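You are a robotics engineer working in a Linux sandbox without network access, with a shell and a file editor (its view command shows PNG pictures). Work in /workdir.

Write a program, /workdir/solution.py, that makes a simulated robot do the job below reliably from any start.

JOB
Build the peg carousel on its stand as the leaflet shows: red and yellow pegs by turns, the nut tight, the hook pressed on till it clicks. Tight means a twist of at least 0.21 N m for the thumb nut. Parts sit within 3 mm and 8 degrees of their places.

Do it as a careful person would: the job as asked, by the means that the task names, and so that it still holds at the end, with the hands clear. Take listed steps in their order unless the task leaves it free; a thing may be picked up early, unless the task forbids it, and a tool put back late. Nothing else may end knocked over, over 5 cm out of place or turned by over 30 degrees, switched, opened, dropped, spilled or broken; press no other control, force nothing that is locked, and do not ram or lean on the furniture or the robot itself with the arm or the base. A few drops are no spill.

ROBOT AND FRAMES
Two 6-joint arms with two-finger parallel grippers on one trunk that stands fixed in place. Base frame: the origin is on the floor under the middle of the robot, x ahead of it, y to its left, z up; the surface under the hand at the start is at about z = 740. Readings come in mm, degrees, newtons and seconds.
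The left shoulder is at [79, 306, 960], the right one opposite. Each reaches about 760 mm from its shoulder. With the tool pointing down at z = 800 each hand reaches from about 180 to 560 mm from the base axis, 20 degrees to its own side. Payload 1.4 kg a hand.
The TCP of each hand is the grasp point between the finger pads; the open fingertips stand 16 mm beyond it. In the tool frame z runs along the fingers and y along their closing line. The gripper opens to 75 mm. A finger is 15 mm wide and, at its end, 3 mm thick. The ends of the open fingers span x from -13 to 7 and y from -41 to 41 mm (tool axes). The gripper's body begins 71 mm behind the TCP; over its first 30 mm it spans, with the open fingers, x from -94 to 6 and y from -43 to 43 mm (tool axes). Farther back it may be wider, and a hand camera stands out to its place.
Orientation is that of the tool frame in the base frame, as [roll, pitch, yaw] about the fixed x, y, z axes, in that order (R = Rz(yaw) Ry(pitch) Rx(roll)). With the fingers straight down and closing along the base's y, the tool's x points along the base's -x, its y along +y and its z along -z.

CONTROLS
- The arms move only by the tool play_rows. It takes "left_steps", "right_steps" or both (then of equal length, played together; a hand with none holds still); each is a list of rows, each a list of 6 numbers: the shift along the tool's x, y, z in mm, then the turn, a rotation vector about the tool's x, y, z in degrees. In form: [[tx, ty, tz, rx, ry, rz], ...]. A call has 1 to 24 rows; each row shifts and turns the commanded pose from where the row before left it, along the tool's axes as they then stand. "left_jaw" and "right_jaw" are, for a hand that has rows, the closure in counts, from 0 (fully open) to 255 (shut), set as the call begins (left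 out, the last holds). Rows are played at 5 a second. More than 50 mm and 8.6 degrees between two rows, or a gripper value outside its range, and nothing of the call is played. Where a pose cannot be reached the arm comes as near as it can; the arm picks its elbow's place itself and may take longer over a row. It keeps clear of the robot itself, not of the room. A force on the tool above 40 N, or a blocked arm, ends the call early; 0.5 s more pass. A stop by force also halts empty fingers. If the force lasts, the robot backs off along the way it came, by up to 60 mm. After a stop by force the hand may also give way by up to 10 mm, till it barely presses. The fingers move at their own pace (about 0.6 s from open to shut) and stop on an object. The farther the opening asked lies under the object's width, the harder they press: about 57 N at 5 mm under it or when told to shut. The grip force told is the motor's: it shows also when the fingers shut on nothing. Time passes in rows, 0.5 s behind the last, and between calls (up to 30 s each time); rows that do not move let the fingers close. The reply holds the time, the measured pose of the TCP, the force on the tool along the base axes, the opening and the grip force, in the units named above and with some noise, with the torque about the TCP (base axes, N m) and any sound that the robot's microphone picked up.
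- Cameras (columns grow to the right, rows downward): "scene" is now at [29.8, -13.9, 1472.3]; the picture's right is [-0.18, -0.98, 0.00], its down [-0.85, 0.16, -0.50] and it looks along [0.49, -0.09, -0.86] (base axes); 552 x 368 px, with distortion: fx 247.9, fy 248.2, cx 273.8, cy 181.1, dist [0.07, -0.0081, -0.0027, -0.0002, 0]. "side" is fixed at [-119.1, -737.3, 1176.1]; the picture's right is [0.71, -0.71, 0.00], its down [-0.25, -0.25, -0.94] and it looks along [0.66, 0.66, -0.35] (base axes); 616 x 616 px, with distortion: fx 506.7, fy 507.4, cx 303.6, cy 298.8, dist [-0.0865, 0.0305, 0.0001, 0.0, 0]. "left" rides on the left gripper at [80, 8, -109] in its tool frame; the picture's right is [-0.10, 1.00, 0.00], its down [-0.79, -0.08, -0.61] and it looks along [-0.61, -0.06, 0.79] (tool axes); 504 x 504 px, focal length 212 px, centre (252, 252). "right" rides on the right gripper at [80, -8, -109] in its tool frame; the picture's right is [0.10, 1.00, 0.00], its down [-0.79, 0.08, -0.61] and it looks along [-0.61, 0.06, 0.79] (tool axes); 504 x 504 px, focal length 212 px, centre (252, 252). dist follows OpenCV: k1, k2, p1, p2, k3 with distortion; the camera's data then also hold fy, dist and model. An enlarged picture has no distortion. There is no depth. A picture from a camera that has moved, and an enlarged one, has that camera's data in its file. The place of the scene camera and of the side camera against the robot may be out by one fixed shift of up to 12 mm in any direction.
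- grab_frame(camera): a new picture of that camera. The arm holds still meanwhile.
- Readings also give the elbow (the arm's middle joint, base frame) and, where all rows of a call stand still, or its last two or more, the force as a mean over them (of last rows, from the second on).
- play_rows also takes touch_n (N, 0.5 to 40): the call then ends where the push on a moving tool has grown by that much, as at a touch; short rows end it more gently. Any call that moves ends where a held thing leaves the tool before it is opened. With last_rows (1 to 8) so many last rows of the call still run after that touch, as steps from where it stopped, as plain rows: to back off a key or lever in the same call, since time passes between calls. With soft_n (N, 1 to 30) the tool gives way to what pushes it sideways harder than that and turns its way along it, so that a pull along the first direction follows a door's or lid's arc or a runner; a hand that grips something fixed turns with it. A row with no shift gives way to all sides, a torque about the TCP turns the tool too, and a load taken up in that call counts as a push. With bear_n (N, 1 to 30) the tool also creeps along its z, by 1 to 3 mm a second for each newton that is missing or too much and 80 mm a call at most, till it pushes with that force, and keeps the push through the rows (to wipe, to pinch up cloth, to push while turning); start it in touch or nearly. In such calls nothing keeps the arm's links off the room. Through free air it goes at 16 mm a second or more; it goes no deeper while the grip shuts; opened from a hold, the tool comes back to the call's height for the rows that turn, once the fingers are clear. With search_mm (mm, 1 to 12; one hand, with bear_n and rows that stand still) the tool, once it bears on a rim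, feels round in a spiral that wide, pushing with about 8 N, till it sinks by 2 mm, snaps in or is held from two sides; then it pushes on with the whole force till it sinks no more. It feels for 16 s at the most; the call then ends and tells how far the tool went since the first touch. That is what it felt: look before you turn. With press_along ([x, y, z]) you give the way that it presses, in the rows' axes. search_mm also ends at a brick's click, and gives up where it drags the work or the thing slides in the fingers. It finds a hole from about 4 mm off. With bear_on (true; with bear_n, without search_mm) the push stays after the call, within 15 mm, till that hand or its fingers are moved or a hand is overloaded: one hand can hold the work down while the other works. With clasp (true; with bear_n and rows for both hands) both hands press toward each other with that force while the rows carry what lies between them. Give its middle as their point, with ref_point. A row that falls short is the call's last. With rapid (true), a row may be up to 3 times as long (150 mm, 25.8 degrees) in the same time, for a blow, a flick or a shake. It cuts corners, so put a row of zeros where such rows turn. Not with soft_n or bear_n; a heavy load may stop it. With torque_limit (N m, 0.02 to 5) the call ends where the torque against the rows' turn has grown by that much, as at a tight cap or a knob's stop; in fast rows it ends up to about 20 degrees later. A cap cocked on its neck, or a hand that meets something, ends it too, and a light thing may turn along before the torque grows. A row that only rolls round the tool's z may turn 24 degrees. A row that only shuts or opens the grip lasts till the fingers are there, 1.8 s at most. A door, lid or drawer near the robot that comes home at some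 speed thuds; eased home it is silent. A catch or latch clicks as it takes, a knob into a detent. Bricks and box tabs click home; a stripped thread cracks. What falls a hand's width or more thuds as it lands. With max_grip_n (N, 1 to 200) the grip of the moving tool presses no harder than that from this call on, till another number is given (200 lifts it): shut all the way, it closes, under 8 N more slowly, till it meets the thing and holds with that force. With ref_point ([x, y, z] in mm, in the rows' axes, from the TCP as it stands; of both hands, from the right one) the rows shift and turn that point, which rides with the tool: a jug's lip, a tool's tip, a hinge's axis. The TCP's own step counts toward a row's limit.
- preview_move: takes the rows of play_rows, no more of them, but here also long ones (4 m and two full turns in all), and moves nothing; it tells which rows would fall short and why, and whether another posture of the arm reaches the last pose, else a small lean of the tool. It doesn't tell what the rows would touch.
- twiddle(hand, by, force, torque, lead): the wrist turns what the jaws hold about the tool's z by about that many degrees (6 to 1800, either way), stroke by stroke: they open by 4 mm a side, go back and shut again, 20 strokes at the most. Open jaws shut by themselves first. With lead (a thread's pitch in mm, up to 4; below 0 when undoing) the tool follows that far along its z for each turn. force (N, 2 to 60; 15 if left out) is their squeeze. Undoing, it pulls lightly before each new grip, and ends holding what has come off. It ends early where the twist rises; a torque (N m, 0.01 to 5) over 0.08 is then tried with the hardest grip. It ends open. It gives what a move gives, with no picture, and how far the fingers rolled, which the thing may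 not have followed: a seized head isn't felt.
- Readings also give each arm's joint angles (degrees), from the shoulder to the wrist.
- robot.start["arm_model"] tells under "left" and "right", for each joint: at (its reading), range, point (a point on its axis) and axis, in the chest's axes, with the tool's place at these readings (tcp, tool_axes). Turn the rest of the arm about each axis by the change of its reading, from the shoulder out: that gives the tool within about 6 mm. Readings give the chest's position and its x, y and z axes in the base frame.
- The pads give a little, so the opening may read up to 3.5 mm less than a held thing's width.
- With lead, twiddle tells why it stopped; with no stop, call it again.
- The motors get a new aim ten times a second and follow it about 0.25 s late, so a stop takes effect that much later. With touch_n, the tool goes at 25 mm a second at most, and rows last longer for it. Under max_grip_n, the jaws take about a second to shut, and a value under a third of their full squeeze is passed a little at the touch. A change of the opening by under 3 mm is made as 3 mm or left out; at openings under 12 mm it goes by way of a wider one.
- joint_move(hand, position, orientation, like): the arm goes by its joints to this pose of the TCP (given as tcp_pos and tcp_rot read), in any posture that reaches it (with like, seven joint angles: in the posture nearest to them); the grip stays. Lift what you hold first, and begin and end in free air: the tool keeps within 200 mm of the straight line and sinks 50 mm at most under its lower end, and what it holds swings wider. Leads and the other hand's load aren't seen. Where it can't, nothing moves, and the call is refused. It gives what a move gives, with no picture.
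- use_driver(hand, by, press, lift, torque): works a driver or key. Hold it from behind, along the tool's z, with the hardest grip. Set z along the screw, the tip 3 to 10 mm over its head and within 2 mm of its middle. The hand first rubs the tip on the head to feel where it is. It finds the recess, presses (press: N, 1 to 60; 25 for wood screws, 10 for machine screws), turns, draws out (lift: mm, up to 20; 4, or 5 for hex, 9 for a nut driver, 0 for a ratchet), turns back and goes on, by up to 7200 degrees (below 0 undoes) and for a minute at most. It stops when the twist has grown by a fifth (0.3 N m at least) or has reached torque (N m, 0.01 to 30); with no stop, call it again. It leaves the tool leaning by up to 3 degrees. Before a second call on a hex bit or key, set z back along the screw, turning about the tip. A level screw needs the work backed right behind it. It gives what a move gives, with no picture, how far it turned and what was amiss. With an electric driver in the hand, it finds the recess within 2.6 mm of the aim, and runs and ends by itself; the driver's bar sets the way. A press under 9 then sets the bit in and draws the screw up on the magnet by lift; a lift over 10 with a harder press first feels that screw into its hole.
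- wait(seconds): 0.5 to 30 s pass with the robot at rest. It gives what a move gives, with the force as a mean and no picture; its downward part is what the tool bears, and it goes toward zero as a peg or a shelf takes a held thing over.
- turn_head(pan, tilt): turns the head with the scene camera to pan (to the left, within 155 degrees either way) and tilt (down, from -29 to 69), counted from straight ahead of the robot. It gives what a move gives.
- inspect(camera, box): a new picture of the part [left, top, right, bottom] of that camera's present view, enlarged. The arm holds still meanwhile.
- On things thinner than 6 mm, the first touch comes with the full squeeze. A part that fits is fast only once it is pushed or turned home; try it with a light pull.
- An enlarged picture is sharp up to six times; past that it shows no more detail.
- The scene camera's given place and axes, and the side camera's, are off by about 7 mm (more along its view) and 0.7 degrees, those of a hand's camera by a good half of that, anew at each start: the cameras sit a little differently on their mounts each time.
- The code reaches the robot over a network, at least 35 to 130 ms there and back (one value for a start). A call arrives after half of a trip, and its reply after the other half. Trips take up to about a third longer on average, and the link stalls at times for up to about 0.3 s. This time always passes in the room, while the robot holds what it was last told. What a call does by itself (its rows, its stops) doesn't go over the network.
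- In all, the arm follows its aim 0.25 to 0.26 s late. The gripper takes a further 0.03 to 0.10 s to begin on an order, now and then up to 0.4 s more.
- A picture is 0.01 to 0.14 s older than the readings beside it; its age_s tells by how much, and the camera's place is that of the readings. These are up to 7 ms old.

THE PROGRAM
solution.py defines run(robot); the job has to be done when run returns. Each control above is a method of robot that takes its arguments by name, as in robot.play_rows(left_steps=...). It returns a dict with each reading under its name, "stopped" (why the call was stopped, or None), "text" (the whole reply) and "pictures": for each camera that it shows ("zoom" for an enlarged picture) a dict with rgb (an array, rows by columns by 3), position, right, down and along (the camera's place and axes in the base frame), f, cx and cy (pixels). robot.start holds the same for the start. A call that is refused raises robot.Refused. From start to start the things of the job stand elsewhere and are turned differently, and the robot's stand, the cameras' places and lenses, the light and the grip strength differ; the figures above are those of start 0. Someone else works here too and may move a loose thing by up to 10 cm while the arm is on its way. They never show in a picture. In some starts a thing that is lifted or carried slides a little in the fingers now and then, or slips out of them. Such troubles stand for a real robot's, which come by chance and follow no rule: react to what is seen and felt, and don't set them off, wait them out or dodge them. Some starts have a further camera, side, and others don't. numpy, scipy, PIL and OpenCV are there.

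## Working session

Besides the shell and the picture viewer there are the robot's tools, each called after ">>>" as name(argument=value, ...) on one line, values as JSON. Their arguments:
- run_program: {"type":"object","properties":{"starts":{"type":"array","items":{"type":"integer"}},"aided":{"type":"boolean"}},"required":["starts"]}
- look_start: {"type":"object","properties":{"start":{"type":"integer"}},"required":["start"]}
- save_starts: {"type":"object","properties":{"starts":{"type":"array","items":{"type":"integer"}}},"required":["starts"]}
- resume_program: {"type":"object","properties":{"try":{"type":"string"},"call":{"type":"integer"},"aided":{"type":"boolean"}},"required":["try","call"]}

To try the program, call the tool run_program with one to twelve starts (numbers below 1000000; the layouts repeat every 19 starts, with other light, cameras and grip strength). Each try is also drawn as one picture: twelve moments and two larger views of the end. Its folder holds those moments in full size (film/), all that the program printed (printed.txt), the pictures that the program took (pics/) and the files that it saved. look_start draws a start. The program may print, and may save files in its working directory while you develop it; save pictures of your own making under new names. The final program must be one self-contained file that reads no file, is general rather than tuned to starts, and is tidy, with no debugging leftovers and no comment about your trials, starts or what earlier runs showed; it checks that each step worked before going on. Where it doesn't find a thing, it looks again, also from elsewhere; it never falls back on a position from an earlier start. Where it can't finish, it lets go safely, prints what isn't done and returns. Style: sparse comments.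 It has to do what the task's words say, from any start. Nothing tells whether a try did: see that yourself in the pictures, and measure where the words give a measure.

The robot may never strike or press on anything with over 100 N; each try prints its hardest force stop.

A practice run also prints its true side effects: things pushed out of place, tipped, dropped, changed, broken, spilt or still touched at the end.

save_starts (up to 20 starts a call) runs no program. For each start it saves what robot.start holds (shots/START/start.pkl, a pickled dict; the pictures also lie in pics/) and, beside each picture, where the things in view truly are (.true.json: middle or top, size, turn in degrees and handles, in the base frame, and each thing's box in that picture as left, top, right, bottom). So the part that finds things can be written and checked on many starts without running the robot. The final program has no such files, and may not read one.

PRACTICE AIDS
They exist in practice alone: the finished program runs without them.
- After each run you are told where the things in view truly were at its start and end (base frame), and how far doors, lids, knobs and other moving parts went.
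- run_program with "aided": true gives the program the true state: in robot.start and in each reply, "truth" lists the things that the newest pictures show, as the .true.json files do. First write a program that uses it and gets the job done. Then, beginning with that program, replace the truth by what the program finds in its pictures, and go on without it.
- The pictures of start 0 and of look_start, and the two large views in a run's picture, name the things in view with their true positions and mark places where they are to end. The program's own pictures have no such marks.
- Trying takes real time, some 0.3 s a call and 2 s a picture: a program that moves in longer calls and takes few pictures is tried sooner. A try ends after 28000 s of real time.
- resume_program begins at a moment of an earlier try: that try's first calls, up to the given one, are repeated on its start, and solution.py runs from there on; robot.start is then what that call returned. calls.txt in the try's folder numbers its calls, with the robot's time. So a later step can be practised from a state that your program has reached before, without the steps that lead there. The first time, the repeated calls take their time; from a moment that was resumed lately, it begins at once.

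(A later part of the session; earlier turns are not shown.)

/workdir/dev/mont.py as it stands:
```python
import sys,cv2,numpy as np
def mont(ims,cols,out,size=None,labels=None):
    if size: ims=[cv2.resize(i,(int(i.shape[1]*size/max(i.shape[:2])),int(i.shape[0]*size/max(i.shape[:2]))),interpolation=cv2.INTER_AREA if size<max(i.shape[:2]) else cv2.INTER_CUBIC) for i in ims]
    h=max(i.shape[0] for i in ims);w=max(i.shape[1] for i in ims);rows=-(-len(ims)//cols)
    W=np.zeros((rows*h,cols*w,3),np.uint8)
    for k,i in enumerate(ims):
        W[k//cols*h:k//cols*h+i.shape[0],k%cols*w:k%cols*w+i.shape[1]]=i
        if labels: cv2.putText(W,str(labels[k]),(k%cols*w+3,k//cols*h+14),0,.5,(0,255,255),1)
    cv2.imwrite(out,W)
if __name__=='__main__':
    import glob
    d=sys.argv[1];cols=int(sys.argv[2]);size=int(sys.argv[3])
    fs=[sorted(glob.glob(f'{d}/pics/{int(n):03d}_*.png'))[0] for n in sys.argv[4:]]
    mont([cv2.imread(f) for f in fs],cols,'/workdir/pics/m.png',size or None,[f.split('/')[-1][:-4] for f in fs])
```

```bash
cd /workdir; cat src/k_fasten.py; cat src/d_vision.py
```

```text
# ---------------------------------------------------------------- fitting parts

# The point of a part that goes in first, how far it goes in, and how well it has to be aimed.
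MATE = {'arm': (0, 0, -10.4), 'red': (0, 0, -50), 'yellow': (0, 0, -50), 'cover': (0, 0, 0), 'nut': (0, 0, 0), 'hook': (0, 0, 0)}
ENTRY = {'arm': 10.4, 'red': 50.2, 'yellow': 50.2, **{kind: STUD_TOP - z for kind, z in STACK.items()}}
SLACK = {'arm': 0.35, 'red': 0.7, 'yellow': 0.7, 'cover': 0.45, 'nut': 0.45, 'hook': 0.4}
# A part feels for its hole on a line through it: how far out, how high over the rim, and the push outward and up.
SWEEP = np.array([(-2, 2.5, 0, 0), (-2, 1.2, 0, 0), (-2, 0, 0, 0), (-2, -0.8, 0, -1.5), (-2, -0.8, 0.5, -3), (-1.2, -0.8, 1.2, -3.5),
                  (-0.4, -0.8, 1.2, -3.5), (0.4, -0.8, 1.2, -3.5), (1.2, -0.8, 1.2, -3.5), (2, -0.8, 1.2, -3.5)])
DIP = np.array([(0, high, 0, 0) for high in np.linspace(2.5, -7.5, 7)])
# How high over its place a part stays till it is screwed or pressed home.
PROUD = {'nut': 8.7, 'hook': 3.0}
PITCH, TWIST, WRIST_FRICTION = 1.5, 0.29, 0.08


def nut_grip(tilt):
    """A grip that keeps the fingertips above the nut's underside."""
    R = rot(EY, tilt) @ DOWN
    return pose(R, [0, 0, 2.2 + 6 * abs(R[2, 0])] - R @ [1, 0, TIP])


def angles(first, last):
    return np.linspace(first, last, int(abs(last - first) / 8) + 2)[1:]


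class Fitter(Handler):
    """Fits parts to the carousel, screws the nut down and presses the hook home."""

    def seat(self, place, seat):
        """Where a pose on the ideal carousel lies on the real one. A seat with no place is one in the rack."""
        base = self.socket(place)
        return (base.T @ inv(PLACES['arm'][base.place][0]) if base else self.world.hub if place else STILL) @ seat

    def sight(self, eyes, place, seat):
        """Look at the part in the last of some hands and at its place. Returns the tool's pose for the part to sit there."""
        arm = eyes[-1]
        part = arm.held
        mouth = apply(self.seat(place, seat), MATE[part.kind]) + EZ * ENTRY[part.kind]
        views = self.anchored(eyes, place, np.r_[apply(arm.load(), part.shape.corners), round_about(mouth, 12)], [(part.shape, arm.load())])
        if not self.see_held(arm, views):
            raise Trouble(f'a {part.kind} is not seen in the fingers')
        return self.seat(place, seat) @ arm.grip

    def hover(self, arm, place, seat):
        """Bring the held part over its place, and the other hand to watch. Returns the hands that see it."""
        part, other, T = arm.held, self.other(arm), self.seat(place, seat)
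        self.park(other)
        q, margin = arm.joints(shifted(np.array([T] * 3), np.c_[HOVER[part.kind] + np.array([20, 10, 0])] * EZ) @ arm.grip)
        self.travel(arm, q[np.r_[margin[:2] > 1, True].argmax()])
        self.see_held(arm)
        q, margin = arm.joints(shifted(T, EZ * HOVER[part.kind]) @ arm.grip)
        if margin > 0 and self.room(arm, q[None])[0] > 2:
            arm.line(arm.tool(q))
        self.look(arm)
        mouth = apply(T, MATE[part.kind]) + EZ * ENTRY[part.kind]
        points = np.r_[apply(arm.load(), SKINS[part.shape][::30]), round_about(mouth + 8 * EZ, 5)]
        watched = self.watch(other, points, self.world.bodies(), mouth - (arm.tool() @ arm.mount)[:3, 3])
        return [other, arm][not watched:]

    def lower(self, eyes, place, seat, target, drop):
        """Try the held part in its place, and lower it to the end if it goes in. Returns whether it did, and its height."""
        arm = eyes[-1]
        kind = arm.held.kind

        def off(T):
            return offset_from(arm.tool(), T, apply(inv(arm.grip), MATE[kind]))[:3]

        point, steps, axes = apply(inv(arm.grip), MATE[kind]), DIP if kind in PEGS else SWEEP, np.array([arm.outward(target), EZ])
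        path = shifted(np.array([target] * len(steps)), steps[:, :2] @ axes + ENTRY[kind] * EZ)
        arm.line(path[0], step=4)
        left = arm.settle(path[0], point, near=(0.9, SLACK[kind], 1.2), lean=0.8)
        e0 = offset_from(arm.tool(), path[0], point)  #DBG
        if left > 6:
            note('held back', e0)  #DBG
            return False, off(target)[2]
        arm.follow([q + arm.lead(q, point, push @ axes) for q, push in zip(arm.joints(path[1:])[0], steps[1:, 2:])], free=False)
        e1 = offset_from(arm.tool(), target, point)  #DBG
        target = self.sight(eyes, place, seat)
        note('enter', place, 'left %.1f' % left, 'q2 %.0f' % arm.q[2], axes[0][:2], e0[:3], e1[:3], offset_from(arm.tool(), target, apply(inv(arm.grip), MATE[kind])), arm.force)  #DBG
        if off(target)[2] > ENTRY[kind] - 2.5 or np.hypot(*off(target)[:2]) > 6:
            return False, off(target)[2]
        arm.line(shifted(target, EZ * (drop if kind in PEGS else -2.0)), step=3, free=False)
        if abs(off(target)[2] - drop) > 2.5:
            target = self.sight(eyes, place, seat)
        note('down', offset_from(arm.tool(), target, apply(inv(arm.grip), MATE[kind])), arm.force)  #DBG
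        return off(target)[2] < PROUD.get(kind, drop) + 4.5 and np.hypot(*off(target)[:2]) < 6, off(target)[2]

    def fit(self, arm, place, seat, drop):
        """Put the held part in its place, let go and see that it sits. Returns False if its grip won't do for that."""
        part, planned = arm.held, self.seat(place, seat) @ arm.grip
        with self.trying(arm, planned):
            eyes = self.hover(arm, place, seat)
            for attempt in range(7):
                target = self.sight(eyes, place, seat)
                low = shifted(target, EZ * drop)[None]
                if gripper_room(low, arm.width, self.world.cloud())[0] < 0 or arm.joints(low)[1] < 0 or gap(planned, target)[1] > 25:
                    note('poor grip', gap(planned, target), gripper_room(low, arm.width, self.world.cloud()), arm.joints(low)[1])  #DBG
                    self.planner.failed[arm.hand].append(target)
                    arm.line(shifted(arm.tool(), EZ * 12))
                    return False
                search = SLACK[part.kind] * min(attempt // 2, 2) * (rot(EZ, 137.5 * attempt) @ EX)
                entered, high = self.lower(eyes, place, seat, shifted(target, search), drop)
                if entered:
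                    break
                arm.line(shifted(arm.tool(), EZ * (ENTRY[part.kind] + 5 - min(high, ENTRY[part.kind]))), step=2)
            else:
                raise Trouble(f'a {part.kind} does not go in')
            if part.kind == 'hook':
                part.fast = self.press_home(arm)
            self.release(arm, shifted(self.seat(place, seat), EZ * high * (part.kind == 'nut')), place)
            if not self.sits(part, eyes):
                raise Trouble(f'a {part.kind} does not sit')
        return True

    def bear(self, arm, point, forces):
        """Bear down with a point of the tool, with each of some forces in turn."""
        lead = arm.lead(arm.q, point, -EZ)
        arm.play([arm.q + lead * f + np.where(lead > 0, arm.lag[1], arm.lag[0]) * np.minimum(np.abs(lead) * f, 1) for f in forces])

    def press_home(self, arm):
        """Press the held hook down. Returns whether it clicked."""
        point, heard = inv(arm.grip)[:3, 3], self.rig.clicks
        T0 = arm.tool()  #DBG
        with contextlib.suppress(Trouble):
            for force in range(6, 34, 3):
                self.bear(arm, point, [force - 2, force - 1, force])
                note('press', force, offset_from(arm.tool(), T0, point), arm.force, arm.moment)  #DBG
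                if self.rig.clicks > heard:
                    break
            self.bear(arm, point, [force * 0.6, force * 0.3, 0])
        return self.rig.clicks > heard

    def best_stroke(self):
        """The hand and grip that turn the nut farthest in one go, with the first and the last angle."""
        yaws, cloud, best = np.arange(-360.0, 360, 5), self.world.cloud(), (-NEVER, None)
        for arm in self.arms.values():
            for tilt in np.arange(-45, 46, 5):
                T = pose(rot(EZ, yaws), apply(self.world.hub, EZ * STACK['nut'])) @ nut_grip(tilt)
                q, margin = arm.joints(T)
                fine = (margin > 5) & (arm.joints(shifted(T, 40 * EZ))[1] > 0) & (self.world.wrist_room(arm.hand, q) > 15)
                if fine.any():
                    fine[fine] = gripper_room(shifted(T[fine], 6 * EZ), 46, cloud) > 3
                for first, last in np.flatnonzero(np.diff(np.r_[0, fine, 0])).reshape(-1, 2):
                    failures = sum(unlike(T[first:last], X).min() < 0.5 for X in self.planner.failed[arm.hand])
                    worth = min(yaws[last - 1] - yaws[first], 190) - abs(tilt) - 2 * max(50 - q[last - 1, 2], 0) - 40 * failures
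                    if last - first > 6:
                        best = max(best, (worth, (arm, nut_grip(tilt), yaws[last - 1], yaws[first])), key=lambda b: b[0])
        if best[1] is None:
            raise Trouble('no hand can turn the nut')
        return best[1]

    def see_nut(self, arm, nut):
        """Find how high the nut is on the stud. Returns whether it was seen."""
        self.look(arm)
        seen = self.refit(nut, [self.zoom(arm, round_about(nut.centre, 20))], spread([1, 1, 3], 1))
        nut.T = pose(None, nut.T[:3, 3])
        return seen

    def tighten(self, nut):
        """Run the nut down with a light grip, then twist it tight in small steps."""
        arm, grip, first, last = self.best_stroke()
        note('stroke', arm.hand, to_vec(grip), first, last)  #DBG

        def at(yaws, sink=0.0):
            return shifted(pose(rot(EZ, yaws), nut.T[:3, 3]) @ grip, np.multiply.outer(-np.asarray(sink), EZ))

        self.park(self.other(arm))
        with self.trying(arm, at(first)):
            arm.jaw(46)
            self.travel(arm, arm.joints(at(first, -30))[0])
            self.see_nut(arm, nut)
            arm.line(at(first), step=5)
            force, before, unseen, stiff = 40, np.inf, 0, False
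            for _ in range(60):
                unseen = 0 if self.see_nut(arm, nut) else unseen + 1
                left = nut.T[2, 3] - STACK['nut']
                firm, before = stiff or left < 1.0 or (left < 1.8 and before - left < 0.15), left
                if unseen > 2 or not any(arm.settle(at(first), near=(1.0, 1.0, 0.7), lean=1.0) < most for most in (1.5, 2.5, 3.5)):
                    raise Trouble('the fingers do not get round the nut')
                e0 = offset_from(arm.tool(), at(first), ORIGIN)  #DBG
                arm.jaw(0, force if firm else 10)
                note('regrip', 'gap %.2f' % left, firm, e0, offset_from(arm.tool(), at(first), ORIGIN), arm.width, arm.squeeze)  #DBG
                if firm:
                    twist, end = self.twist(arm, at, first, last)
                    force = min(force + 10, 80) if twist > 0.12 else force
                else:
                    twist, (stiff, end) = 0, self.spin(arm, at, first, max(last, first - (left - 0.4) / PITCH * 360))
                arm.jaw(46)
                if twist >= TWIST:
                    arm.line(shifted(arm.tool(), 30 * EZ), step=6)
                    for part in self.world.parts:
                        part.fast |= bool(part.place)
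                    return
                nut.T = shifted(nut.T, -EZ * min((first - end) / 360 * PITCH, max(left, 0)))
                arm.follow(arm.joints(at(angles(end, first), -1.0))[0])
            raise Trouble('the nut does not get tight')

    def spin(self, arm, at, first, last):
        """Turn the lightly gripped nut in one go. Returns whether it was too stiff for that, and the angle reached."""
        yaws = angles(first, last)
        path = arm.joints(at(yaws, (first - yaws) / 360 * PITCH))[0]
        try:
            arm.follow([q + arm.lead(q, ORIGIN, -2.0 * EZ) for q in path], free=False)
        except Trouble:
            return True, yaws[np.abs(path - arm.q).sum(1).argmin()]
        note('turned', first - last, offset_from(arm.tool(), at(last), ORIGIN), arm.force, arm.moment, arm.width)  #DBG
        return False, last

    def twist(self, arm, at, yaw, last):
        """Turn the gripped nut step by step. Returns the twist that it stood, beyond the wrist's friction, and the angle."""
        felt, most = [0.0, 0.0], 0.0
        while yaw > last + 3 and most < TWIST and most - max(felt[-4:]) < 0.08:
            yaw = max(yaw - (10 if max(felt[-2:]) < 0.1 and len(felt) > 4 else 3.5), last)
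            try:
                arm.follow([arm.joints(at(yaw))[0]], free=False)
            except Trouble:
                return max(most, 0.15), yaw
            felt.append(arm.moment[2] - WRIST_FRICTION)
            most = max(most, np.mean(felt[-3:]))
            note('twist', yaw, '%.2f' % felt[-1], offset_from(arm.tool(), at(yaw), ORIGIN), arm.width)  #DBG
        return most, yaw


# ---------------------------------------------------------------- pictures and edge fitting

def ramp(x, zero, one):
    return np.clip((x - zero) / (one - zero), 0, 1)


def camera_pose(picture):
    u, _, vt = np.linalg.svd(np.c_[picture['right'], picture['down'], picture['along']])
    return pose(u @ vt, picture['position'])


class View:
    """A picture without distortion, with its camera's pose T in the kit frame.

    blind are the bodies that ride with the camera, in its frame, others those of the other hand, and things the rest."""

    def __init__(self, picture, T, gains=(1, 1, 1), blind=(), others=(), things=()):
        self.rgb, self.f, self.T = picture['rgb'], picture['f'], T
        self.blind, self.others, self.things = list(blind), list(others), list(things)
        self.c = np.array([picture['cx'], picture['cy']]) - 0.5
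        self.h, self.w = self.rgb.shape[:2]
        self.image = cv2.GaussianBlur(self.rgb.astype(np.float32), (0, 0), 0.7)
        self.balance(gains)

    def balance(self, gains):
        self.gains, self.maps = np.asarray(gains, np.float32), {}

    def project(self, C):
        return self.f * C[..., :2] / np.maximum(C[..., 2:], 1.0) + self.c

    def pixel(self, P):
        return self.project(apply(inv(self.T), P))

    def inside(self, uv, margin=3):
        return (uv > margin).all(-1) & (uv[..., 0] < self.w - 1 - margin) & (uv[..., 1] < self.h - 1 - margin)

    def ray(self, uv):
        d = (np.asarray(uv, float) - self.c) / self.f
        return np.concatenate([d, np.ones(d.shape[:-1] + (1,))], -1) @ self.T[:3, :3].T

    def on_plane(self, uv, z):
        d = self.ray(uv)
        return self.T[:3, 3] + d * ((z - self.T[2, 3]) / np.minimum(d[..., 2:], -1e-3))

    def mat_colours(self):
        """The colours at a grid of places on the mat that nothing known hides."""
        P = np.array([[x, y, 0] for x in np.linspace(*MAT_X, 42)[2:-2] for y in np.linspace(*MAT_Y, 90)[2:-2]])
        C = apply(inv(self.T), P)
        C = C[(C[:, 2] > 30) & self.inside(self.project(C))]
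        C = C[~self.blocked(C)]
        u, v = np.round(self.project(C)).astype(int).T
        colours = self.image[v, u][~masked(self, self.others + self.things)[v, u]]
        return colours[np.ptp(colours * self.gains, axis=1) < 0.27 * colours.max(1)]

    def blocked(self, C):
        """Which points (camera frame) the things that ride with the camera hide."""
        hidden = np.zeros(len(C), bool)
        for shape, M in self.blind:
            Mi = inv(M)
            hidden |= shape.hides(apply(Mi, C), Mi[:3, 3], 1.5)
        return hidden

    def share(self, colour):
        """How much each pixel looks like a material, from 0 to 1."""
        if 'hsv' not in self.maps:
            clipped = ramp(self.image.min(2, keepdims=True), 215, 250)
            hsv = cv2.cvtColor(self.image * (self.gains + (1 - self.gains) * clipped), cv2.COLOR_RGB2HSV)
            mat = self.mat_colours()
            level = np.percentile(mat.mean(1), 45) if len(mat) > 12 else 115.0
            self.maps['hsv'] = hsv[..., 0], hsv[..., 1], hsv[..., 2], level
        if colour not in self.maps:
            h, s, v, level = self.maps['hsv']
            neutral = ramp(s, 0.24, 0.14)
            self.maps[colour] = {
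                TEAL: lambda: ramp(np.abs(h - 182), 38, 26) * ramp(s, 0.2, 0.42),
                RED: lambda: ramp(np.abs(wrap(h)), 17, 11) * ramp(s, 0.3, 0.5),
                YELLOW: lambda: ramp(h, 38, 43) * ramp(h + 50 * s, 65, 72) * ramp(h, 80, 70) * ramp(s, 0.19, 0.26),
                WOOD: lambda: ramp(h, 14, 22) * ramp(h + 50 * s, 72, 65) * ramp(s + ramp(v, 190, 225) * 0.1, 0.2, 0.3),
                WHITE: lambda: ramp(s - ramp(v, 1.6 * level, 2 * level) * 0.03, 0.135, 0.085)
                * ramp(v, min(1.15 * level, 200), min(1.45 * level, 230)),
                BLACK: lambda: ramp(s, 0.45, 0.3) * (0.75 * ramp(v / level, 0.92, 0.68) + 0.25 * ramp(v / level, 0.5, 0.38)),
                DARK: lambda: ramp(s, 0.45, 0.3) * ramp(v, 1.1 * level, 0.8 * level),
                MAT: lambda: neutral * ramp(v, 1.5 * level, 1.25 * level),
                PLAIN: lambda: np.ones_like(v),
            }[colour]().astype(np.float32)
        return self.maps[colour]

    def shaded(self, colour):
        """This view with a material's test relaxed for faces that the light doesn't reach."""
        share, view = self.share(colour), copy.copy(self)
        _, s, v, _ = self.maps['hsv']
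        shade = 0.5 * ramp(s, 0.3, 0.2) * ramp(v, 45, 70) if colour == WHITE else 0.8 * ramp(v, 55, 35)
        view.maps = {**self.maps, colour: np.maximum(share, shade).astype(np.float32)}
        return view


def sample(image, uv):
    uv = uv.astype(np.float32)
    return cv2.remap(image, uv[..., 0], uv[..., 1], cv2.INTER_LINEAR, borderMode=cv2.BORDER_REPLICATE)


def visible_edges(view, shape, T, others=(), most=500):
    """Indices of the shape's edge points that the view should show, and which of them are on its outline."""
    M = inv(view.T) @ T
    eye = inv(M)[:3, 3]
    ray = unit(eye - shape.P)
    a, b = (ray * shape.n1).sum(1), (ray * shape.n2).sum(1)
    rim = (a * b < 0) | (shape.flat & (shape.colour == MAT))
    C = apply(M, shape.P)
    k = np.flatnonzero(((a * b < 0) | (shape.sharp & (a > 0.08) & (b > 0.08))) & (C[:, 2] > 25)
                       & view.inside(view.project(C)))
    seen = np.minimum(shape.spacing[k] * view.f / C[k, 2] * np.linalg.norm(np.cross(ray[k], shape.tangent[k]), axis=1), 6)
    k = k[np.diff(np.floor(np.cumsum(seen) / max(2.0, seen.sum() / (1.4 * most))), prepend=0) > 0]
    k = k[~shape.hides(shape.P[k], eye, -0.05)]
    k = k[~view.blocked(C[k])]
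    for other, To in [*others, *view.others]:
        N = inv(To) @ T
        P, e = apply(N, shape.P[k]), apply(N, eye)
        if len(k) and near_segment(other.centre, P.mean(0), e) < other.radius + np.ptp(P, axis=0).max():
            k = k[~other.hides(P, e)]
    return k, rim[k]


def near_segment(p, a, b):
    t = np.clip((p - a) @ (b - a) / max((b - a) @ (b - a), 1e-9), 0, 1)
    return np.linalg.norm(a + t * (b - a) - p)


class Matches:
    """For edge points of a shape, the likeliest picture edges across them."""

    def __init__(self, view, shape, T, seen, reach):
        k, self.rim = seen
        self.view, self.P, self.reach = view, shape.P[k], reach
        self.empty = len(k) < 4
        if self.empty:
            return
        M = inv(view.T) @ T
        self.uv = view.project(apply(M, self.P))
        t = unit(view.project(apply(M, self.P + 0.1 * shape.tangent[k])) - self.uv)
        n = np.c_[-t[:, 1], t[:, 0]]
        out = view.project(apply(M, self.P + 0.1 * shape.outward[k])) - self.uv
        self.n = n * np.where((out * n).sum(1) < 0, -1, 1)[:, None]
        step = max(0.5, reach / 16)
        pad = int(np.ceil(2.5 / step))
        s = np.arange(-round(reach / step) - pad, round(reach / step) + pad + 1) * step
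        line = self.uv[:, None] + self.n[:, None] * s[:, None]
        profile = sum(sample(view.image, line + o * t[:, None]) for o in (-1.5, 0, 1.5)) / 3
        w = max(1, round(1 / step))
        slope = np.linalg.norm(np.roll(profile, -w, 1) - np.roll(profile, w, 1), axis=2) / 2
        slope *= np.clip(125 / (profile.mean(2) + 10), 1, 2.2)
        like = np.ones_like(slope)
        for colour in np.unique(shape.colour[k]):
            rows = shape.colour[k] == colour
            like[rows] = sample(view.share(colour), line[rows])
        inner, outer = np.roll(like, pad, 1), np.roll(like, -pad, 1)
        fits = np.where(self.rim[:, None], (0.12 + 0.88 * inner) * (1 - 0.55 * outer), 0.7 * (0.1 + 0.9 * inner * outer))
        before, after = np.roll(slope, 1, 1), np.roll(slope, -1, 1)
        strength = fits * ramp(slope, 2.5, 12) * (0.6 + 0.4 * ramp(slope, 12, 45)) * ((slope >= before) & (slope > after))
        strength[:, :pad] = strength[:, -pad:] = 0
        place = s + step * np.clip(0.5 * (before - after) / np.minimum(before - 2 * slope + after, -1e-6), -1, 1)
        best = np.argsort(-strength * np.exp(-0.5 * (s / reach) ** 2), axis=1)[:, :3]
        self.offsets, self.strengths = np.take_along_axis(place, best, 1), np.take_along_axis(strength, best, 1)

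    def residuals(self, M, scale):
        """Points in the camera frame, their pixel gradients, residuals and weights for the camera-from-shape pose M."""
        C = apply(M, self.P)
        d = self.offsets - ((self.view.project(C) - self.uv) * self.n).sum(1)[:, None]
        w = self.strengths / (1 + (d / scale) ** 2) ** 2
        best = w.argmax(1)[:, None]
        g = self.view.f * self.n / C[:, 2:]
        g = np.c_[g, -(g * C[:, :2]).sum(1) / C[:, 2]]
        return C, g, np.take_along_axis(d, best, 1)[:, 0], np.take_along_axis(w, best, 1)[:, 0]

    def tally(self, M):
        """How many outline points there are, and how many outline and inner points have an edge close by."""
        if self.empty:
            return np.zeros(3)
        met = np.minimum(self.residuals(M, 1.5)[3] / 0.4, 1)
        return np.array([self.rim.sum(), met[self.rim].sum(), met[~self.rim].sum()])


def spread(shift, turn, axes=np.eye(3)):
    """Information matrix of independent errors in place (mm) and turn (degrees) along some axes."""
    R = np.kron(np.eye(2), axes[:3, :3])
    return R @ np.diag(1 / np.r_[np.broadcast_to(shift, 3), np.broadcast_to(turn, 3)].astype(float) ** 2) @ R.T


def doubt_of(shift, turn, axes=np.eye(3)):
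    """The covariance of such errors."""
    return np.linalg.inv(spread(shift, turn, axes))


def nudged(T, x, pivot):
    return shifted(turned(T, from_vec(x)[:3, :3], pivot), x[:3])


def offset_from(T, T0, point):
    """Shift of a point of T and turn, against T0, in the outer frame's axes."""
    return np.r_[apply(T, point) - apply(T0, point), to_vec(T @ inv(T0))[3:]]


def solve_pose(groups, T, point, priors, scales, edge_error):
    """Gauss-Newton on a pose T. groups(T) yields matches, their camera-from-shape pose, the camera's pose and a sign."""
    H = np.eye(6) * 1e-6
    for scale in scales:
        pivot = apply(T, point)
        H, b = np.eye(6) * 1e-6, np.zeros(6)
        for T0, info in priors:
            H, b = H + info, b - info @ offset_from(T, T0, point)
        for m, M, camera, sign in groups(T):
            if m.empty:
                continue
            C, g, d, w = m.residuals(M, scale)
            g = sign * g @ camera[:3, :3].T
            J = np.c_[g, np.radians(np.cross(apply(camera, C) - pivot, g))]
            w = w / (edge_error * max(scale, 0.8)) ** 2
            H, b = H + J.T @ (J * w[:, None]), b + J.T @ (w * d)
        T = nudged(T, np.linalg.solve(H, b), pivot)
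    return T, H


def scales_for(reach):
    return np.maximum(np.array([0.8, 0.6, 0.4, 0.3, 0.25]) * reach, 0.7)


def fit_body(views, shape, T, priors, reaches, others=()):
    """Fit a shape's pose to views.

    Returns the pose, its information matrix, and the support of outline and inner edges with the outline's length."""
    for reach in reaches:
        found = [Matches(v, shape, T, visible_edges(v, shape, T, others, 300), reach) for v in views]
        T, H = solve_pose(lambda X: [(m, inv(m.view.T) @ X, m.view.T, 1) for m in found],
                          T, shape.centre, priors, scales_for(reach), 3.0)
    tally = sum(m.tally(inv(m.view.T) @ T) for m in found)
    return T, H, np.r_[tally[1:] / max(tally[0], 12), tally[0]]


def fuse(views, shape, T, doubt, start, hiding, error):
    """Fit a pose to views in turn, each with a small error of its own. hiding(T) tells what may hide the shape.

    Returns the pose and, for each view, the pose as it shows there, its edge support and how well it is in sight."""
    fits = {}
    for view in views:
        centre = apply(T, shape.centre)
        ray = centre - view.T[:3, 3]
        axes, distance = swing(EZ, unit(ray)), np.linalg.norm(ray)
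        total = doubt + doubt_of([error, error, 0.012 * distance], [0.8, 0.8, 0.3], axes)
        aside = np.sqrt(np.diag(axes.T @ total[:3, :3] @ axes)[:2].max())
        aside += 0.6 * shape.radius * np.radians(np.sqrt(np.diag(total)[3:].max()))
        reaches = [r for r in (24, 14, 8) if r < 2.5 * aside * view.f / distance]
        X = start
        for some in filter(None, (reaches, [5, 3])):
            X, H, support = fit_body([view], shape, X, [(T, np.linalg.inv(total))], some, hiding(X))
        fits[view] = X, support[0], min(support[2] / 50, 1)
        if support[0] > 0.42 and support[2] > 15:
            gain = doubt @ np.linalg.inv(total)
            start = T = nudged(T, gain @ offset_from(X, T, shape.centre), centre)
            doubt = doubt - gain @ (total - np.linalg.inv(H)) @ gain.T
    return T, fits


def fit_camera(view, bodies, others, point, priors, reaches):
    """Fit a view's camera pose to bodies of known pose. Returns its information matrix and the edge support."""
    for reach in reaches:
        found = [(Matches(view, s, T, visible_edges(view, s, T, [b for b in bodies if b[0] is not s] + list(others),
                                                    700 if s is STAND else 250), reach), T) for s, T in bodies]
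        view.T, H = solve_pose(lambda X: [(m, inv(X) @ T, X, -1) for m, T in found],
                               view.T, point, priors, scales_for(reach), 3.0)
    tally = sum(m.tally(inv(view.T) @ T) for m, T in found)
    return H, tally[1] / max(tally[0], 1), tally[0]


def silhouette(view, shape, T, origin=(0, 0), size=None, scale=1.0):
    """The shape's mask in a window of the view."""
    mask = np.zeros(size or (view.h, view.w), np.uint8)
    M = inv(view.T) @ T
    for s in shape.solids:
        C = apply(M, s.points)
        if C[:, 2].min() > 5:
            uv = (view.project(C) + 0.5 - origin) * scale - 0.5
            cv2.fillConvexPoly(mask, cv2.convexHull(np.round(np.clip(uv, -4000, 4000) * 8).astype(np.int32)), 1, shift=3)
    return mask


def masked(view, bodies):
    return sum((silhouette(view, *body) for body in bodies), np.zeros((view.h, view.w), np.uint8)) > 0
```

```bash
cd /workdir; cat src/c_model.py; cat dev/t4.py dev/xp.py dev/full.py dev/mk.sh; sed -n 1,80p src/a_math.py
```

```text
# ---------------------------------------------------------------- the kit (mm)
# Kit frame: on the mat's top under the stud, x toward the leaflet, z up.

TABLE_Z, MAT_X, MAT_Y = -9.0, (-185.9, 141.8), (-387.5, 387.5)
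HUB_TOP, STUD_TOP, SOCKET_RADIUS = 61.5, 111.5, 29.0
RACK_X, RACK_Y, RACK_TOP = (-55.0, -125.0), (-355.0, -185.0), 55.7
SPOKES = [30 + 60 * k for k in range(6)]
HEX = 1 / np.cos(np.pi / 6)


def make_stand():
    wood = [lathe([(49.5 * HEX, 36), (49.5 * HEX, 45.5)], 6), lathe([(25, 0), (25, 36)]),
            lathe([(3.55, 0), (3.55, 7.1)], 12, at=(20, -200))]
    for a in SPOKES:
        wood += [lathe([(7, 0), (7, 61)], 20, at=(rot(EZ, a) @ EX * 92)[:2]),
                 block((44.4, 49.5), (-17, 17), (45.5, 53.5)) @ rot(EZ, a).T]
    wood += [block((-154.5, 115), (y - 4, y + 4), (0, 12.9)) for y in (240.1, 295.1)]
    for x in RACK_X:
        wood += [block((x + s * 6.7, x + s * 11), RACK_Y, (47.3, RACK_TOP)) for s in (-1, 1)]
        wood += [block((x - 10.6, x + 10.6), (y, y + s * 8), (0, 47.3)) for y, s in zip(RACK_Y, (1, -1))]
    return Shape([Solid(p, WOOD) for p in wood], [(rectangle(MAT_X, MAT_Y, 0), MAT)], step=2, halo=0)


def make_hub():
    sockets = [(rectangle((20.8, 37.2), (-4.2, 4.2), HUB_TOP) @ rot(EZ, a).T, PLAIN) for a in SPOKES]
    stud = lathe([(4.9, HUB_TOP), (4.9, STUD_TOP - 1.3), (3.9, STUD_TOP)])
    return Shape([Solid(lathe([(43 * HEX, 45.5), (43 * HEX, HUB_TOP)], 6), TEAL), Solid(stud, WHITE, crease=60)],
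                 sockets, step=1, halo=0)


def make_arm():
    """x runs from the tab's middle to the eye, z = 0 is the bar's underside."""
    tab = np.r_[block((-7.7, 7.7), (-3.9, 3.9), (-9.6, 0)), rectangle((-6.9, 6.9), (-3.1, 3.1), -10.4)]
    return Shape([Solid(rounded_block((-10, 82.6), (-6, 6), (0, 11.6), 0.8), WHITE, crease=50),
                  Solid(tab, WHITE, crease=50), Solid(block((104.8, 109), (-6, 6), (0, 8)), WHITE),
                  *(Solid(block((80, 109), (s * 6, s * 10.8), (0, 8)), WHITE) for s in (-1, 1))], step=1)


def make_peg(colour):
    """z = 0 is the head's underside; the legs are wide along x."""
    legs = np.concatenate([rectangle((-a, a), (-b, b), z) for a, b, z in
                           ((8.5, 5, 0), (8.5, 5, -20), (7.5, 5, -40.5), (3.6, 3.6, -50.2))])
    return Shape([Solid(rounded_block((-8.5, 8.5), (-10.5, 10.5), (0, 14), 1.7), colour, crease=50),
                  Solid(legs, colour)], step=1)


def make_cover():
    return Shape([Solid(lathe([(46, 0), (46, 3.2)], 48), TEAL), Solid(lathe([(15, 3.2), (15, 15.3)], 32), TEAL)],
                 [(circle(5.4, 15.3), PLAIN)], step=1)


def make_nut():
    return Shape([Solid(lathe([(14.5, 0), (14.5, 10.7)], 48), BLACK)], [(circle(6.14, 10.7), PLAIN)], step=0.7)


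def make_hook():
    a = np.radians(np.linspace(-50, 200, 11))
    path = np.r_[[[0, 22.5], [0, 29.3]], np.c_[19.8 * np.cos(a), 55.1 + 19.8 * np.sin(a)]]
    return Shape([Solid(lathe([(10, 0), (10, 17.5), (5, 22.5)]), TEAL)] + wire(path, 3.65, TEAL),
                 [(circle(5.4, 0)[::-1], PLAIN)], step=1)


STAND, HUB = make_stand(), make_hub()
SHAPES = {'arm': make_arm(), 'red': make_peg(RED), 'yellow': make_peg(YELLOW), 'cover': make_cover(),
          'nut': make_nut(), 'hook': make_hook()}


# ---------------------------------------------------------------- the gripper (tool frame)

def make_finger(side):
    """One finger with its pad at y = 0."""
    rows = [(TIP, 7, -5, 0, 2.8), (-11, 6.7, -28, 0.4, 7.8), (-41, 6.5, -64, 5, 20.5)]
    rings = [rectangle((a, b), (side * c, side * d), z) for z, a, b, c, d in rows]
    rings.append(block((6.5, -94), (side * 5, side * 25), (-49, -62)))
    return Shape([Solid(np.r_[a, b], DARK, drawn=n < 2) for n, (a, b) in enumerate(zip(rings, rings[1:]))], halo=1.5)


TIP = 15.6
FINGERS = {side: make_finger(side) for side in (-1, 1)}
PALM = Shape([Solid(block((-90, 7), (-43, 43), (-86, -59)), DARK),
              Solid(lathe([(32, -215), (32, -86)], 12, at=(-44, 0)), DARK)], halo=1.5)
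CAMERA = Shape([Solid(block((-13, 13), (-21, 21), (-28, 0)) @ rot(EY, -37.6).T + [80, 0, -109], DARK),
                Solid(np.r_[block((-20, -10), (-14, 14), (-135, -105)), block((85, 95), (-14, 14), (-140, -118))], DARK)], halo=3)


def gripper_bodies(T, width):
    return [(PALM, T)] + [(FINGERS[s], T @ pose(None, [0, s * width / 2, 0])) for s in (-1, 1)]
exec(open('/workdir/dev/lib.py').read())
_n=note
exec(open('/workdir/dev/xp.py').read().replace("Rig.call = _counted",""))
def note(*a,**k): print(*a)
def loaded(d,n):
    return load_state(Builder,None,pickle.load(open(f'{d}/state{n:04d}.pkl','rb')))
if __name__=='__main__':
  w=loaded(rundir(1,24),int(sys.argv[1]))
  part=[p for p in w.world.parts if p.place][-1]
  for arm in w.arms.values():
    points=apply(part.T,SKINS[part.shape][::20])
    rays = POSTS @ arm.mount[:3, :3] @ GAZE
    n = np.repeat(np.flatnonzero((rays[:, 2] < -0.22) & (rays[:, 2] > -0.75)), 3)
    rays, distance = rays[n], np.resize([280.0, 360, 450], len(n))
    eyes = points.mean(0) - rays * distance[:, None]
    q, margin = arm.joints(pose(POSTS[n], eyes - POSTS[n] @ arm.mount[:3, 3]))
    links = link_points(arm.hand, q)[:, 2:]
    a=margin>6;b=a&((links[..., 0] > 230) | (np.abs(links[..., 1]) > 280)).all(1)
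    print(arm.hand,arm.q,len(n),a.sum(),b.sum())
    Q=q[b];T=arm.tool(Q);other=w.other(arm)
    cloud=np.r_[w.world.cloud(),gripper_cloud(other.tool(),other.width)]
    apart = np.linalg.norm(link_points(arm.hand, Q)[:, :, None] - link_points(other.hand, other.q), axis=-1).min((1, 2))
    for name,r in dict(g=gripper_room(T, arm.width, cloud), f=floor_room(T, arm.width), w=w.world.wrist_room(arm.hand, Q), a=(apart - 120) / 2).items(): print('  ',name,(r>19).sum(),np.percentile(r,[10,50,90]) if len(r) else '')


import pickle, traceback
np.set_printoptions(precision=2, suppress=True, linewidth=200)
_T0, LIMIT = time.time(), 9999
_LOG = {'f': None, 'n': 0, 'rig': None}


def note(*a, view=None, bodies=(), views=()):
    if _LOG['f'] is None:
        _LOG['f'] = open('out.txt', 'w')
    tag = ''
    for view in [view] * (view is not None) + list(views):
        _LOG['n'] += 1
        tag += ' [v%03d]' % _LOG['n']
        im = np.clip(view.rgb, 0, 255).astype(np.uint8)[..., ::-1].copy()
        names = {id(s): k for k, s in dict(SHAPES, STAND=STAND, HUB=HUB, PALM=PALM, F1=FINGERS[1], F0=FINGERS[-1], CAMERA=CAMERA).items()}
        pickle.dump(dict(jpg=cv2.imencode('.jpg', im, [1, 96])[1], f=view.f, c=view.c, T=view.T, gains=view.gains,
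                         blind=[(names[id(s)], T) for s, T in view.blind], others=[(names[id(s)], T) for s, T in view.others],
                         world=[(names[id(s)], T) for s, T in _LOG['w'].world.bodies()] if _LOG['w'].world else [], bodies=[(names[id(s)], T) for s, T in bodies]),
                    open('v%03d.pkl' % _LOG['n'], 'wb'))
    rig = _LOG['rig']
    print('%d %.0fs' % (rig.count, getattr(rig, 'last', {}).get('time_s', 0)) if rig else '', *a, tag, file=_LOG['f'], flush=True)


_call = Rig.call


def _counted(self, name, **k):
    _LOG['rig'] = self
    self.count = getattr(self, 'count', 0) + 1
    t0 = time.time()
    r = _call(self, name, **k)
    if 'c' not in _LOG:
        _LOG['c'] = open('calls.pkl', 'wb')
    pickle.dump(dict(n=self.count, name=name, k=k, t0=t0, t1=time.time(), aim={h: a.aim for h, a in self.arms.items()},
                     r={a: b for a, b in r.items() if a != 'pictures'}), _LOG['c'])
    _LOG['c'].flush()
    if 'left_tcp_pos' in r:
        self.last = r
    odd = [l for l in r.get('text', '').split('\n') if any(x in l.lower() for x in ('sound', 'click', 'thud', 'short', 'crack', 'hear'))]
    if r.get('stopped') or odd:
        note('!!', name, r.get('stopped'), odd)
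    return r


Rig.call = _counted


def save_state(w):
    st = dict(kit=w.rig.kit, frame=w.frame, scene=(w.scene.T, w.scene.gains), hub=w.world.hub, clutter=[s.points for s in w.world.clutter[:-1]],
              parts=[dict((k, v) for k, v in p.__dict__.items() if k != 'shape') for p in w.world.parts], count=w.rig.count, failed=w.planner.failed,
              reply={k: v for k, v in w.rig.last.items() if k != 'pictures'},
              extra={k: v for k, v in w.__dict__.items() if isinstance(v, (int, float, bool, str, set))},
              arms={h: dict(cal=a.cal.__dict__, held=w.world.parts.index(a.held) if a.held else None,
                            rest={k: v for k, v in a.__dict__.items() if k not in ('cal', 'held', 'rig')}) for h, a in w.arms.items()})
    pickle.dump(st, open('state%04d.pkl' % w.rig.count, 'wb'))
    note('STATE', w.rig.count, 'real %.0f' % (time.time() - _T0))
    if time.time() - _T0 > LIMIT:
        raise TimeoutError


def load_state(cls, robot, st):
    class Fake:
        start = dict(st['reply'], pictures={h: dict(right=EX, down=EY, along=EZ, position=ORIGIN, f=1, cx=1, cy=1, rgb=np.zeros((2, 2, 3))) for h in HANDS + ('scene',)})
    w = cls(Fake)
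    w.rig.robot, w.rig.kit, w.frame, w.rig.count, w.rig.last = robot, st['kit'], st['frame'], st['count'], st['reply']
    w.__dict__.update(st['extra'])
    w.scene = type('S', (), dict(T=st['scene'][0], gains=st['scene'][1]))
    w.world = World(st['kit'], [Solid(p, PLAIN) for p in st['clutter']])
    w.world.hub = st['hub']
    w.planner = Planner(w.arms, w.world)
    w.planner.failed = st['failed']
    _LOG['w'] = w
    for d in st['parts']:
        p = Part(d['kind'], STILL)
        p.__dict__.update(d)
        w.world.parts.append(p)
    for h, d in st['arms'].items():
        a = w.arms[h]
        a.__dict__.update(d['rest'])
        a.cal.__dict__.update(d['cal'])
        a.held = None if d['held'] is None else w.world.parts[d['held']]
    _LOG['rig'] = w.rig
    return w


def run(robot):
    global LIMIT
    LIMIT = @LIMIT@
    try:
        if 'STATE' in globals():
            w = load_state(Builder, robot, STATE)
        else:
            w = _LOG['w'] = Builder(robot)
            w.begin()
        w.build()
    except Exception:
        note(traceback.format_exc())
    note('UNDONE', w.undone())
    print('UNDONE', w.undone())
#!/bin/bash
# [LIMIT=s] mk.sh exp.py [state.pkl]: build solution.py from src + experiment
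cd /workdir; cat src/[a-l]_*.py dev/xp.py $1 | sed "s/@LIMIT@/${LIMIT:-6000}/" > solution.py
if [ -n "$2" ]; then python3 -c "
import base64,sys
print('STATE = pickle.loads(__import__(\"base64\").b64decode(%r))' % base64.b64encode(open('$2','rb').read()))" >> solution.py; fi
python3 -m py_compile solution.py
import contextlib
import copy
import itertools
import time  #DBG

import cv2
import numpy as np
from scipy.linalg import block_diag
from scipy.optimize import least_squares
from scipy.spatial import ConvexHull
from scipy.spatial.transform import Rotation

HANDS = ('left', 'right')
OTHER = {'left': 'right', 'right': 'left'}
EX, EY, EZ = np.eye(3)


class Trouble(Exception):
    """A step didn't work out."""


# ---------------------------------------------------------------- rigid motions

def rot(axis, deg):
    """Rotation matrix (or a stack of them) about a unit axis."""
    a = np.radians(deg)[..., None, None]
    S = np.cross(np.eye(3), axis)
    return np.eye(3) + np.sin(a) * S + (1 - np.cos(a)) * (S @ S)


def pose(R=None, p=(0, 0, 0)):
    R = np.eye(3) if R is None else np.asarray(R)
    p = np.asarray(p, float)
    T = np.zeros(np.broadcast_shapes(R.shape[:-2], p.shape[:-1]) + (4, 4))
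    T[..., :3, :3], T[..., :3, 3], T[..., 3, 3] = R, p, 1
    return T


def inv(T):
    R = np.swapaxes(T[..., :3, :3], -1, -2)
    return pose(R, -(R @ T[..., :3, 3:])[..., 0])


def apply(T, P):
    P = np.asarray(P, float)
    if P.ndim == 1:
        return T[..., :3, :3] @ P + T[..., :3, 3]
    return P @ np.swapaxes(T[..., :3, :3], -1, -2) + T[..., None, :3, 3]


def shifted(T, d):
    T = T.copy()
    T[..., :3, 3] += d
    return T


def turned(T, R, about):
    """T turned by R about a point, both given in the outer frame."""
    about = np.asarray(about, float)
    return pose(R, about - R @ about) @ T


def from_vec(v):
    v = np.asarray(v, float)
    return pose(Rotation.from_rotvec(np.radians(v[..., 3:])).as_matrix(), v[..., :3])


def to_vec(T):
    return np.concatenate([T[..., :3, 3], np.degrees(Rotation.from_matrix(T[..., :3, :3]).as_rotvec())], -1)


def gap(A, B):
    """Distance (mm) and angle (degrees) between two poses."""
    v = to_vec(inv(A) @ B)
    return np.linalg.norm(v[:3]), np.linalg.norm(v[3:])


def blend(A, B, s):
    v = to_vec(inv(A) @ B)
    return A @ from_vec(np.multiply.outer(s, v))
```

```bash
cd /workdir; export OMP_NUM_THREADS=1; cat dev/lib.py | head -40; grep -h " look " runs/029_start*/out.txt | awk '{ if ($6<=0.5 && $9>150) print }' | head; echo; grep -h TROUBLE runs/029_start*/out.txt | cut -d' ' -f4- | sort | uniq -c | sort -rn; for s in 0 3 4 6 7 9 11 12 17 8 10 13; do echo -n "$s:$(grep -c TROUBLE runs/029_start$s/out.txt) "; done
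```

```text
import glob,pickle,sys,json,os
for _f in sorted(glob.glob('/workdir/src/[a-y]_*.py')): exec(compile(open(_f).read(),_f,'exec'))
sys.path.insert(0,'/workdir/dev')
from mont import mont
np.set_printoptions(precision=2,suppress=True,linewidth=170)
I4=np.eye(4)
def draw(v,items,up=1,col=(255,0,255),others=()):
    im=cv2.resize(v.rgb[...,::-1].copy(),None,fx=up,fy=up,interpolation=cv2.INTER_CUBIC)
    for sh,T in items:
        k,_=visible_edges(v,sh,T,list(others)+[b for b in getattr(v,'world',()) if not (b[0] is sh and np.abs(b[1]-T).max()<12)],900)
        for p in v.pixel(apply(T,sh.P[k])): cv2.circle(im,tuple(np.int32(np.round(((p+.5)*up-.5)*16))),10,col,-1,cv2.LINE_AA,4)
    return im
def pics(run):
    L=pickle.load(open(f'/workdir/runs/{run}/log.pkl','rb'));out=[];last=L[0][2]
    for n,(name,k,r) in enumerate(L):
        if 'left_tcp_pos' in r: last=r
        if name in('inspect','grab_frame'): out.append((n,name,k['camera'],list(r['pictures'].values())[0],last))
    return out,L[0][2]
def load(s):
    o=pickle.load(open(sorted(glob.glob(f'/workdir/runs/01[12]_start{s}/out.pkl'))[-1],'rb'));K=find_kit(o['all'],749)
    m=mosaic(o['all'],[t for b,t in o['tiles']]);v=View(m,inv(K)@camera_pose(m));g=white_balance(v)
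    H,sup,c=fit_camera(v,[(STAND,I4),(HUB,I4)],[],inv(v.T)[:3,3],[(v.T,spread(8,1))],[10,6,3,2,2])
    return o,K,v,sup
HUBS={0:(560,-100),1:(510,-100),8:(510,-100),2:(560,0),9:(560,0),12:(560,0),16:(560,0),3:(510,0),4:(510,50),6:(510,50),7:(510,50),11:(510,50),5:(460,200),10:(510,-50),18:(510,-50),13:(510,100),14:(560,-50),15:(510,150),17:(410,250)}
NAMES={'carousel arm':'arm','hub cover':'cover','red hanging peg':'red','yellow hanging peg':'yellow','thumb nut':'nut','swivel hook':'hook'}
def survey(s):
    o,K,v,sup=load(s);sol,cov=find_clutter(v)
    ign=cov|~area_mask(v,WORK_X,WORK_Y,(TABLE_Z,40))
    known=[(STAND,I4),(HUB,I4)];parts=[]
    for kind in ('cover','hook','red','yellow','nut','arm'):
        f=find_parts(v,kind,COUNTS[kind],known,ign);parts+=f;known+=[p.body for p in f]
    return o,K,v,sol,parts
def nominal_mount(hand):
    s = 1 if hand == 'left' else -1
    along = unit([-80, -8 * s, 103.6]);right = unit(np.cross(EZ, along)) * -1
    return pose(np.c_[right, np.cross(along, right), along], [80, 8 * s, -109])
def note(*a,**k): pass
SH=dict(SHAPES,STAND=STAND,HUB=HUB,PALM=PALM,F1=FINGERS[1],F0=FINGERS[-1],CAMERA=CAMERA)
def rundir(s,n=None): return sorted(glob.glob(f'/workdir/runs/{"%03d"%n if n else "*"}_start{s}'))[-1]
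def getview(d,n):
1000 1490s look left sup 0.03 0.03 n 1024 tries 15 doubt 4 [0. 0. 0. 0. 0. 0.]  [v269]
1003 1505s look right sup 0.04 0.04 n 1185 tries 15 doubt 4 [0. 0. 0. 0. 0. 0.]  [v270]
1034 1559s look left sup 0.02 0.02 n 1091 tries 15 doubt 4 [0. 0. 0. 0. 0. 0.]  [v277]
1037 1573s look right sup 0.03 0.03 n 949 tries 15 doubt 4 [0. 0. 0. 0. 0. 0.]  [v278]
1046 1606s look left sup 0.06 0.06 n 884 tries 15 doubt 4 [0. 0. 0. 0. 0. 0.]  [v281]
1049 1620s look right sup 0.03 0.03 n 1053 tries 15 doubt 4 [0. 0. 0. 0. 0. 0.]  [v282]
1058 1653s look left sup 0.06 0.06 n 1014 tries 15 doubt 4 [0. 0. 0. 0. 0. 0.]  [v285]
1061 1668s look right sup 0.04 0.04 n 1153 tries 15 doubt 4 [0. 0. 0. 0. 0. 0.]  [v286]
1070 1700s look left sup 0.05 0.05 n 1006 tries 15 doubt 4 [0. 0. 0. 0. 0. 0.]  [v289]
1073 1713s look right sup 0.03 0.03 n 933 tries 15 doubt 4 [0. 0. 0. 0. 0. 0.]  [v290]

     28 the left camera does not find the stand 
     25 no free way 
      7 a red is not where it was 
      4 no way on with a arm 
      4 a arm is not where it was 
      3 the fingers missed a part 
      1 the right hand stopped short: stopped in row 6 (right hand): the held thing left the tool; the commanded pose is now the measured one 
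      1 the left hand stopped short: stopped in row 15 (left hand): the force on the tool passed its limit at 40 N (the readings are from after the stop); the commanded pose is now the measured one 
      1 the left hand is held back 
      1 the fingers do not get round a yellow 
      1 the fingers do not get round a cover 
      1 a yellow does not sit 
      1 a red does not sit 
      1 a nut is not where it was 
      1 a hand does not see what the other offers 
      1 a arm is not seen in the fingers 
0:3 3:1 4:1 6:0 7:37 9:6 11:26 12:2 17:1 8:3 10:1 13:0 
```

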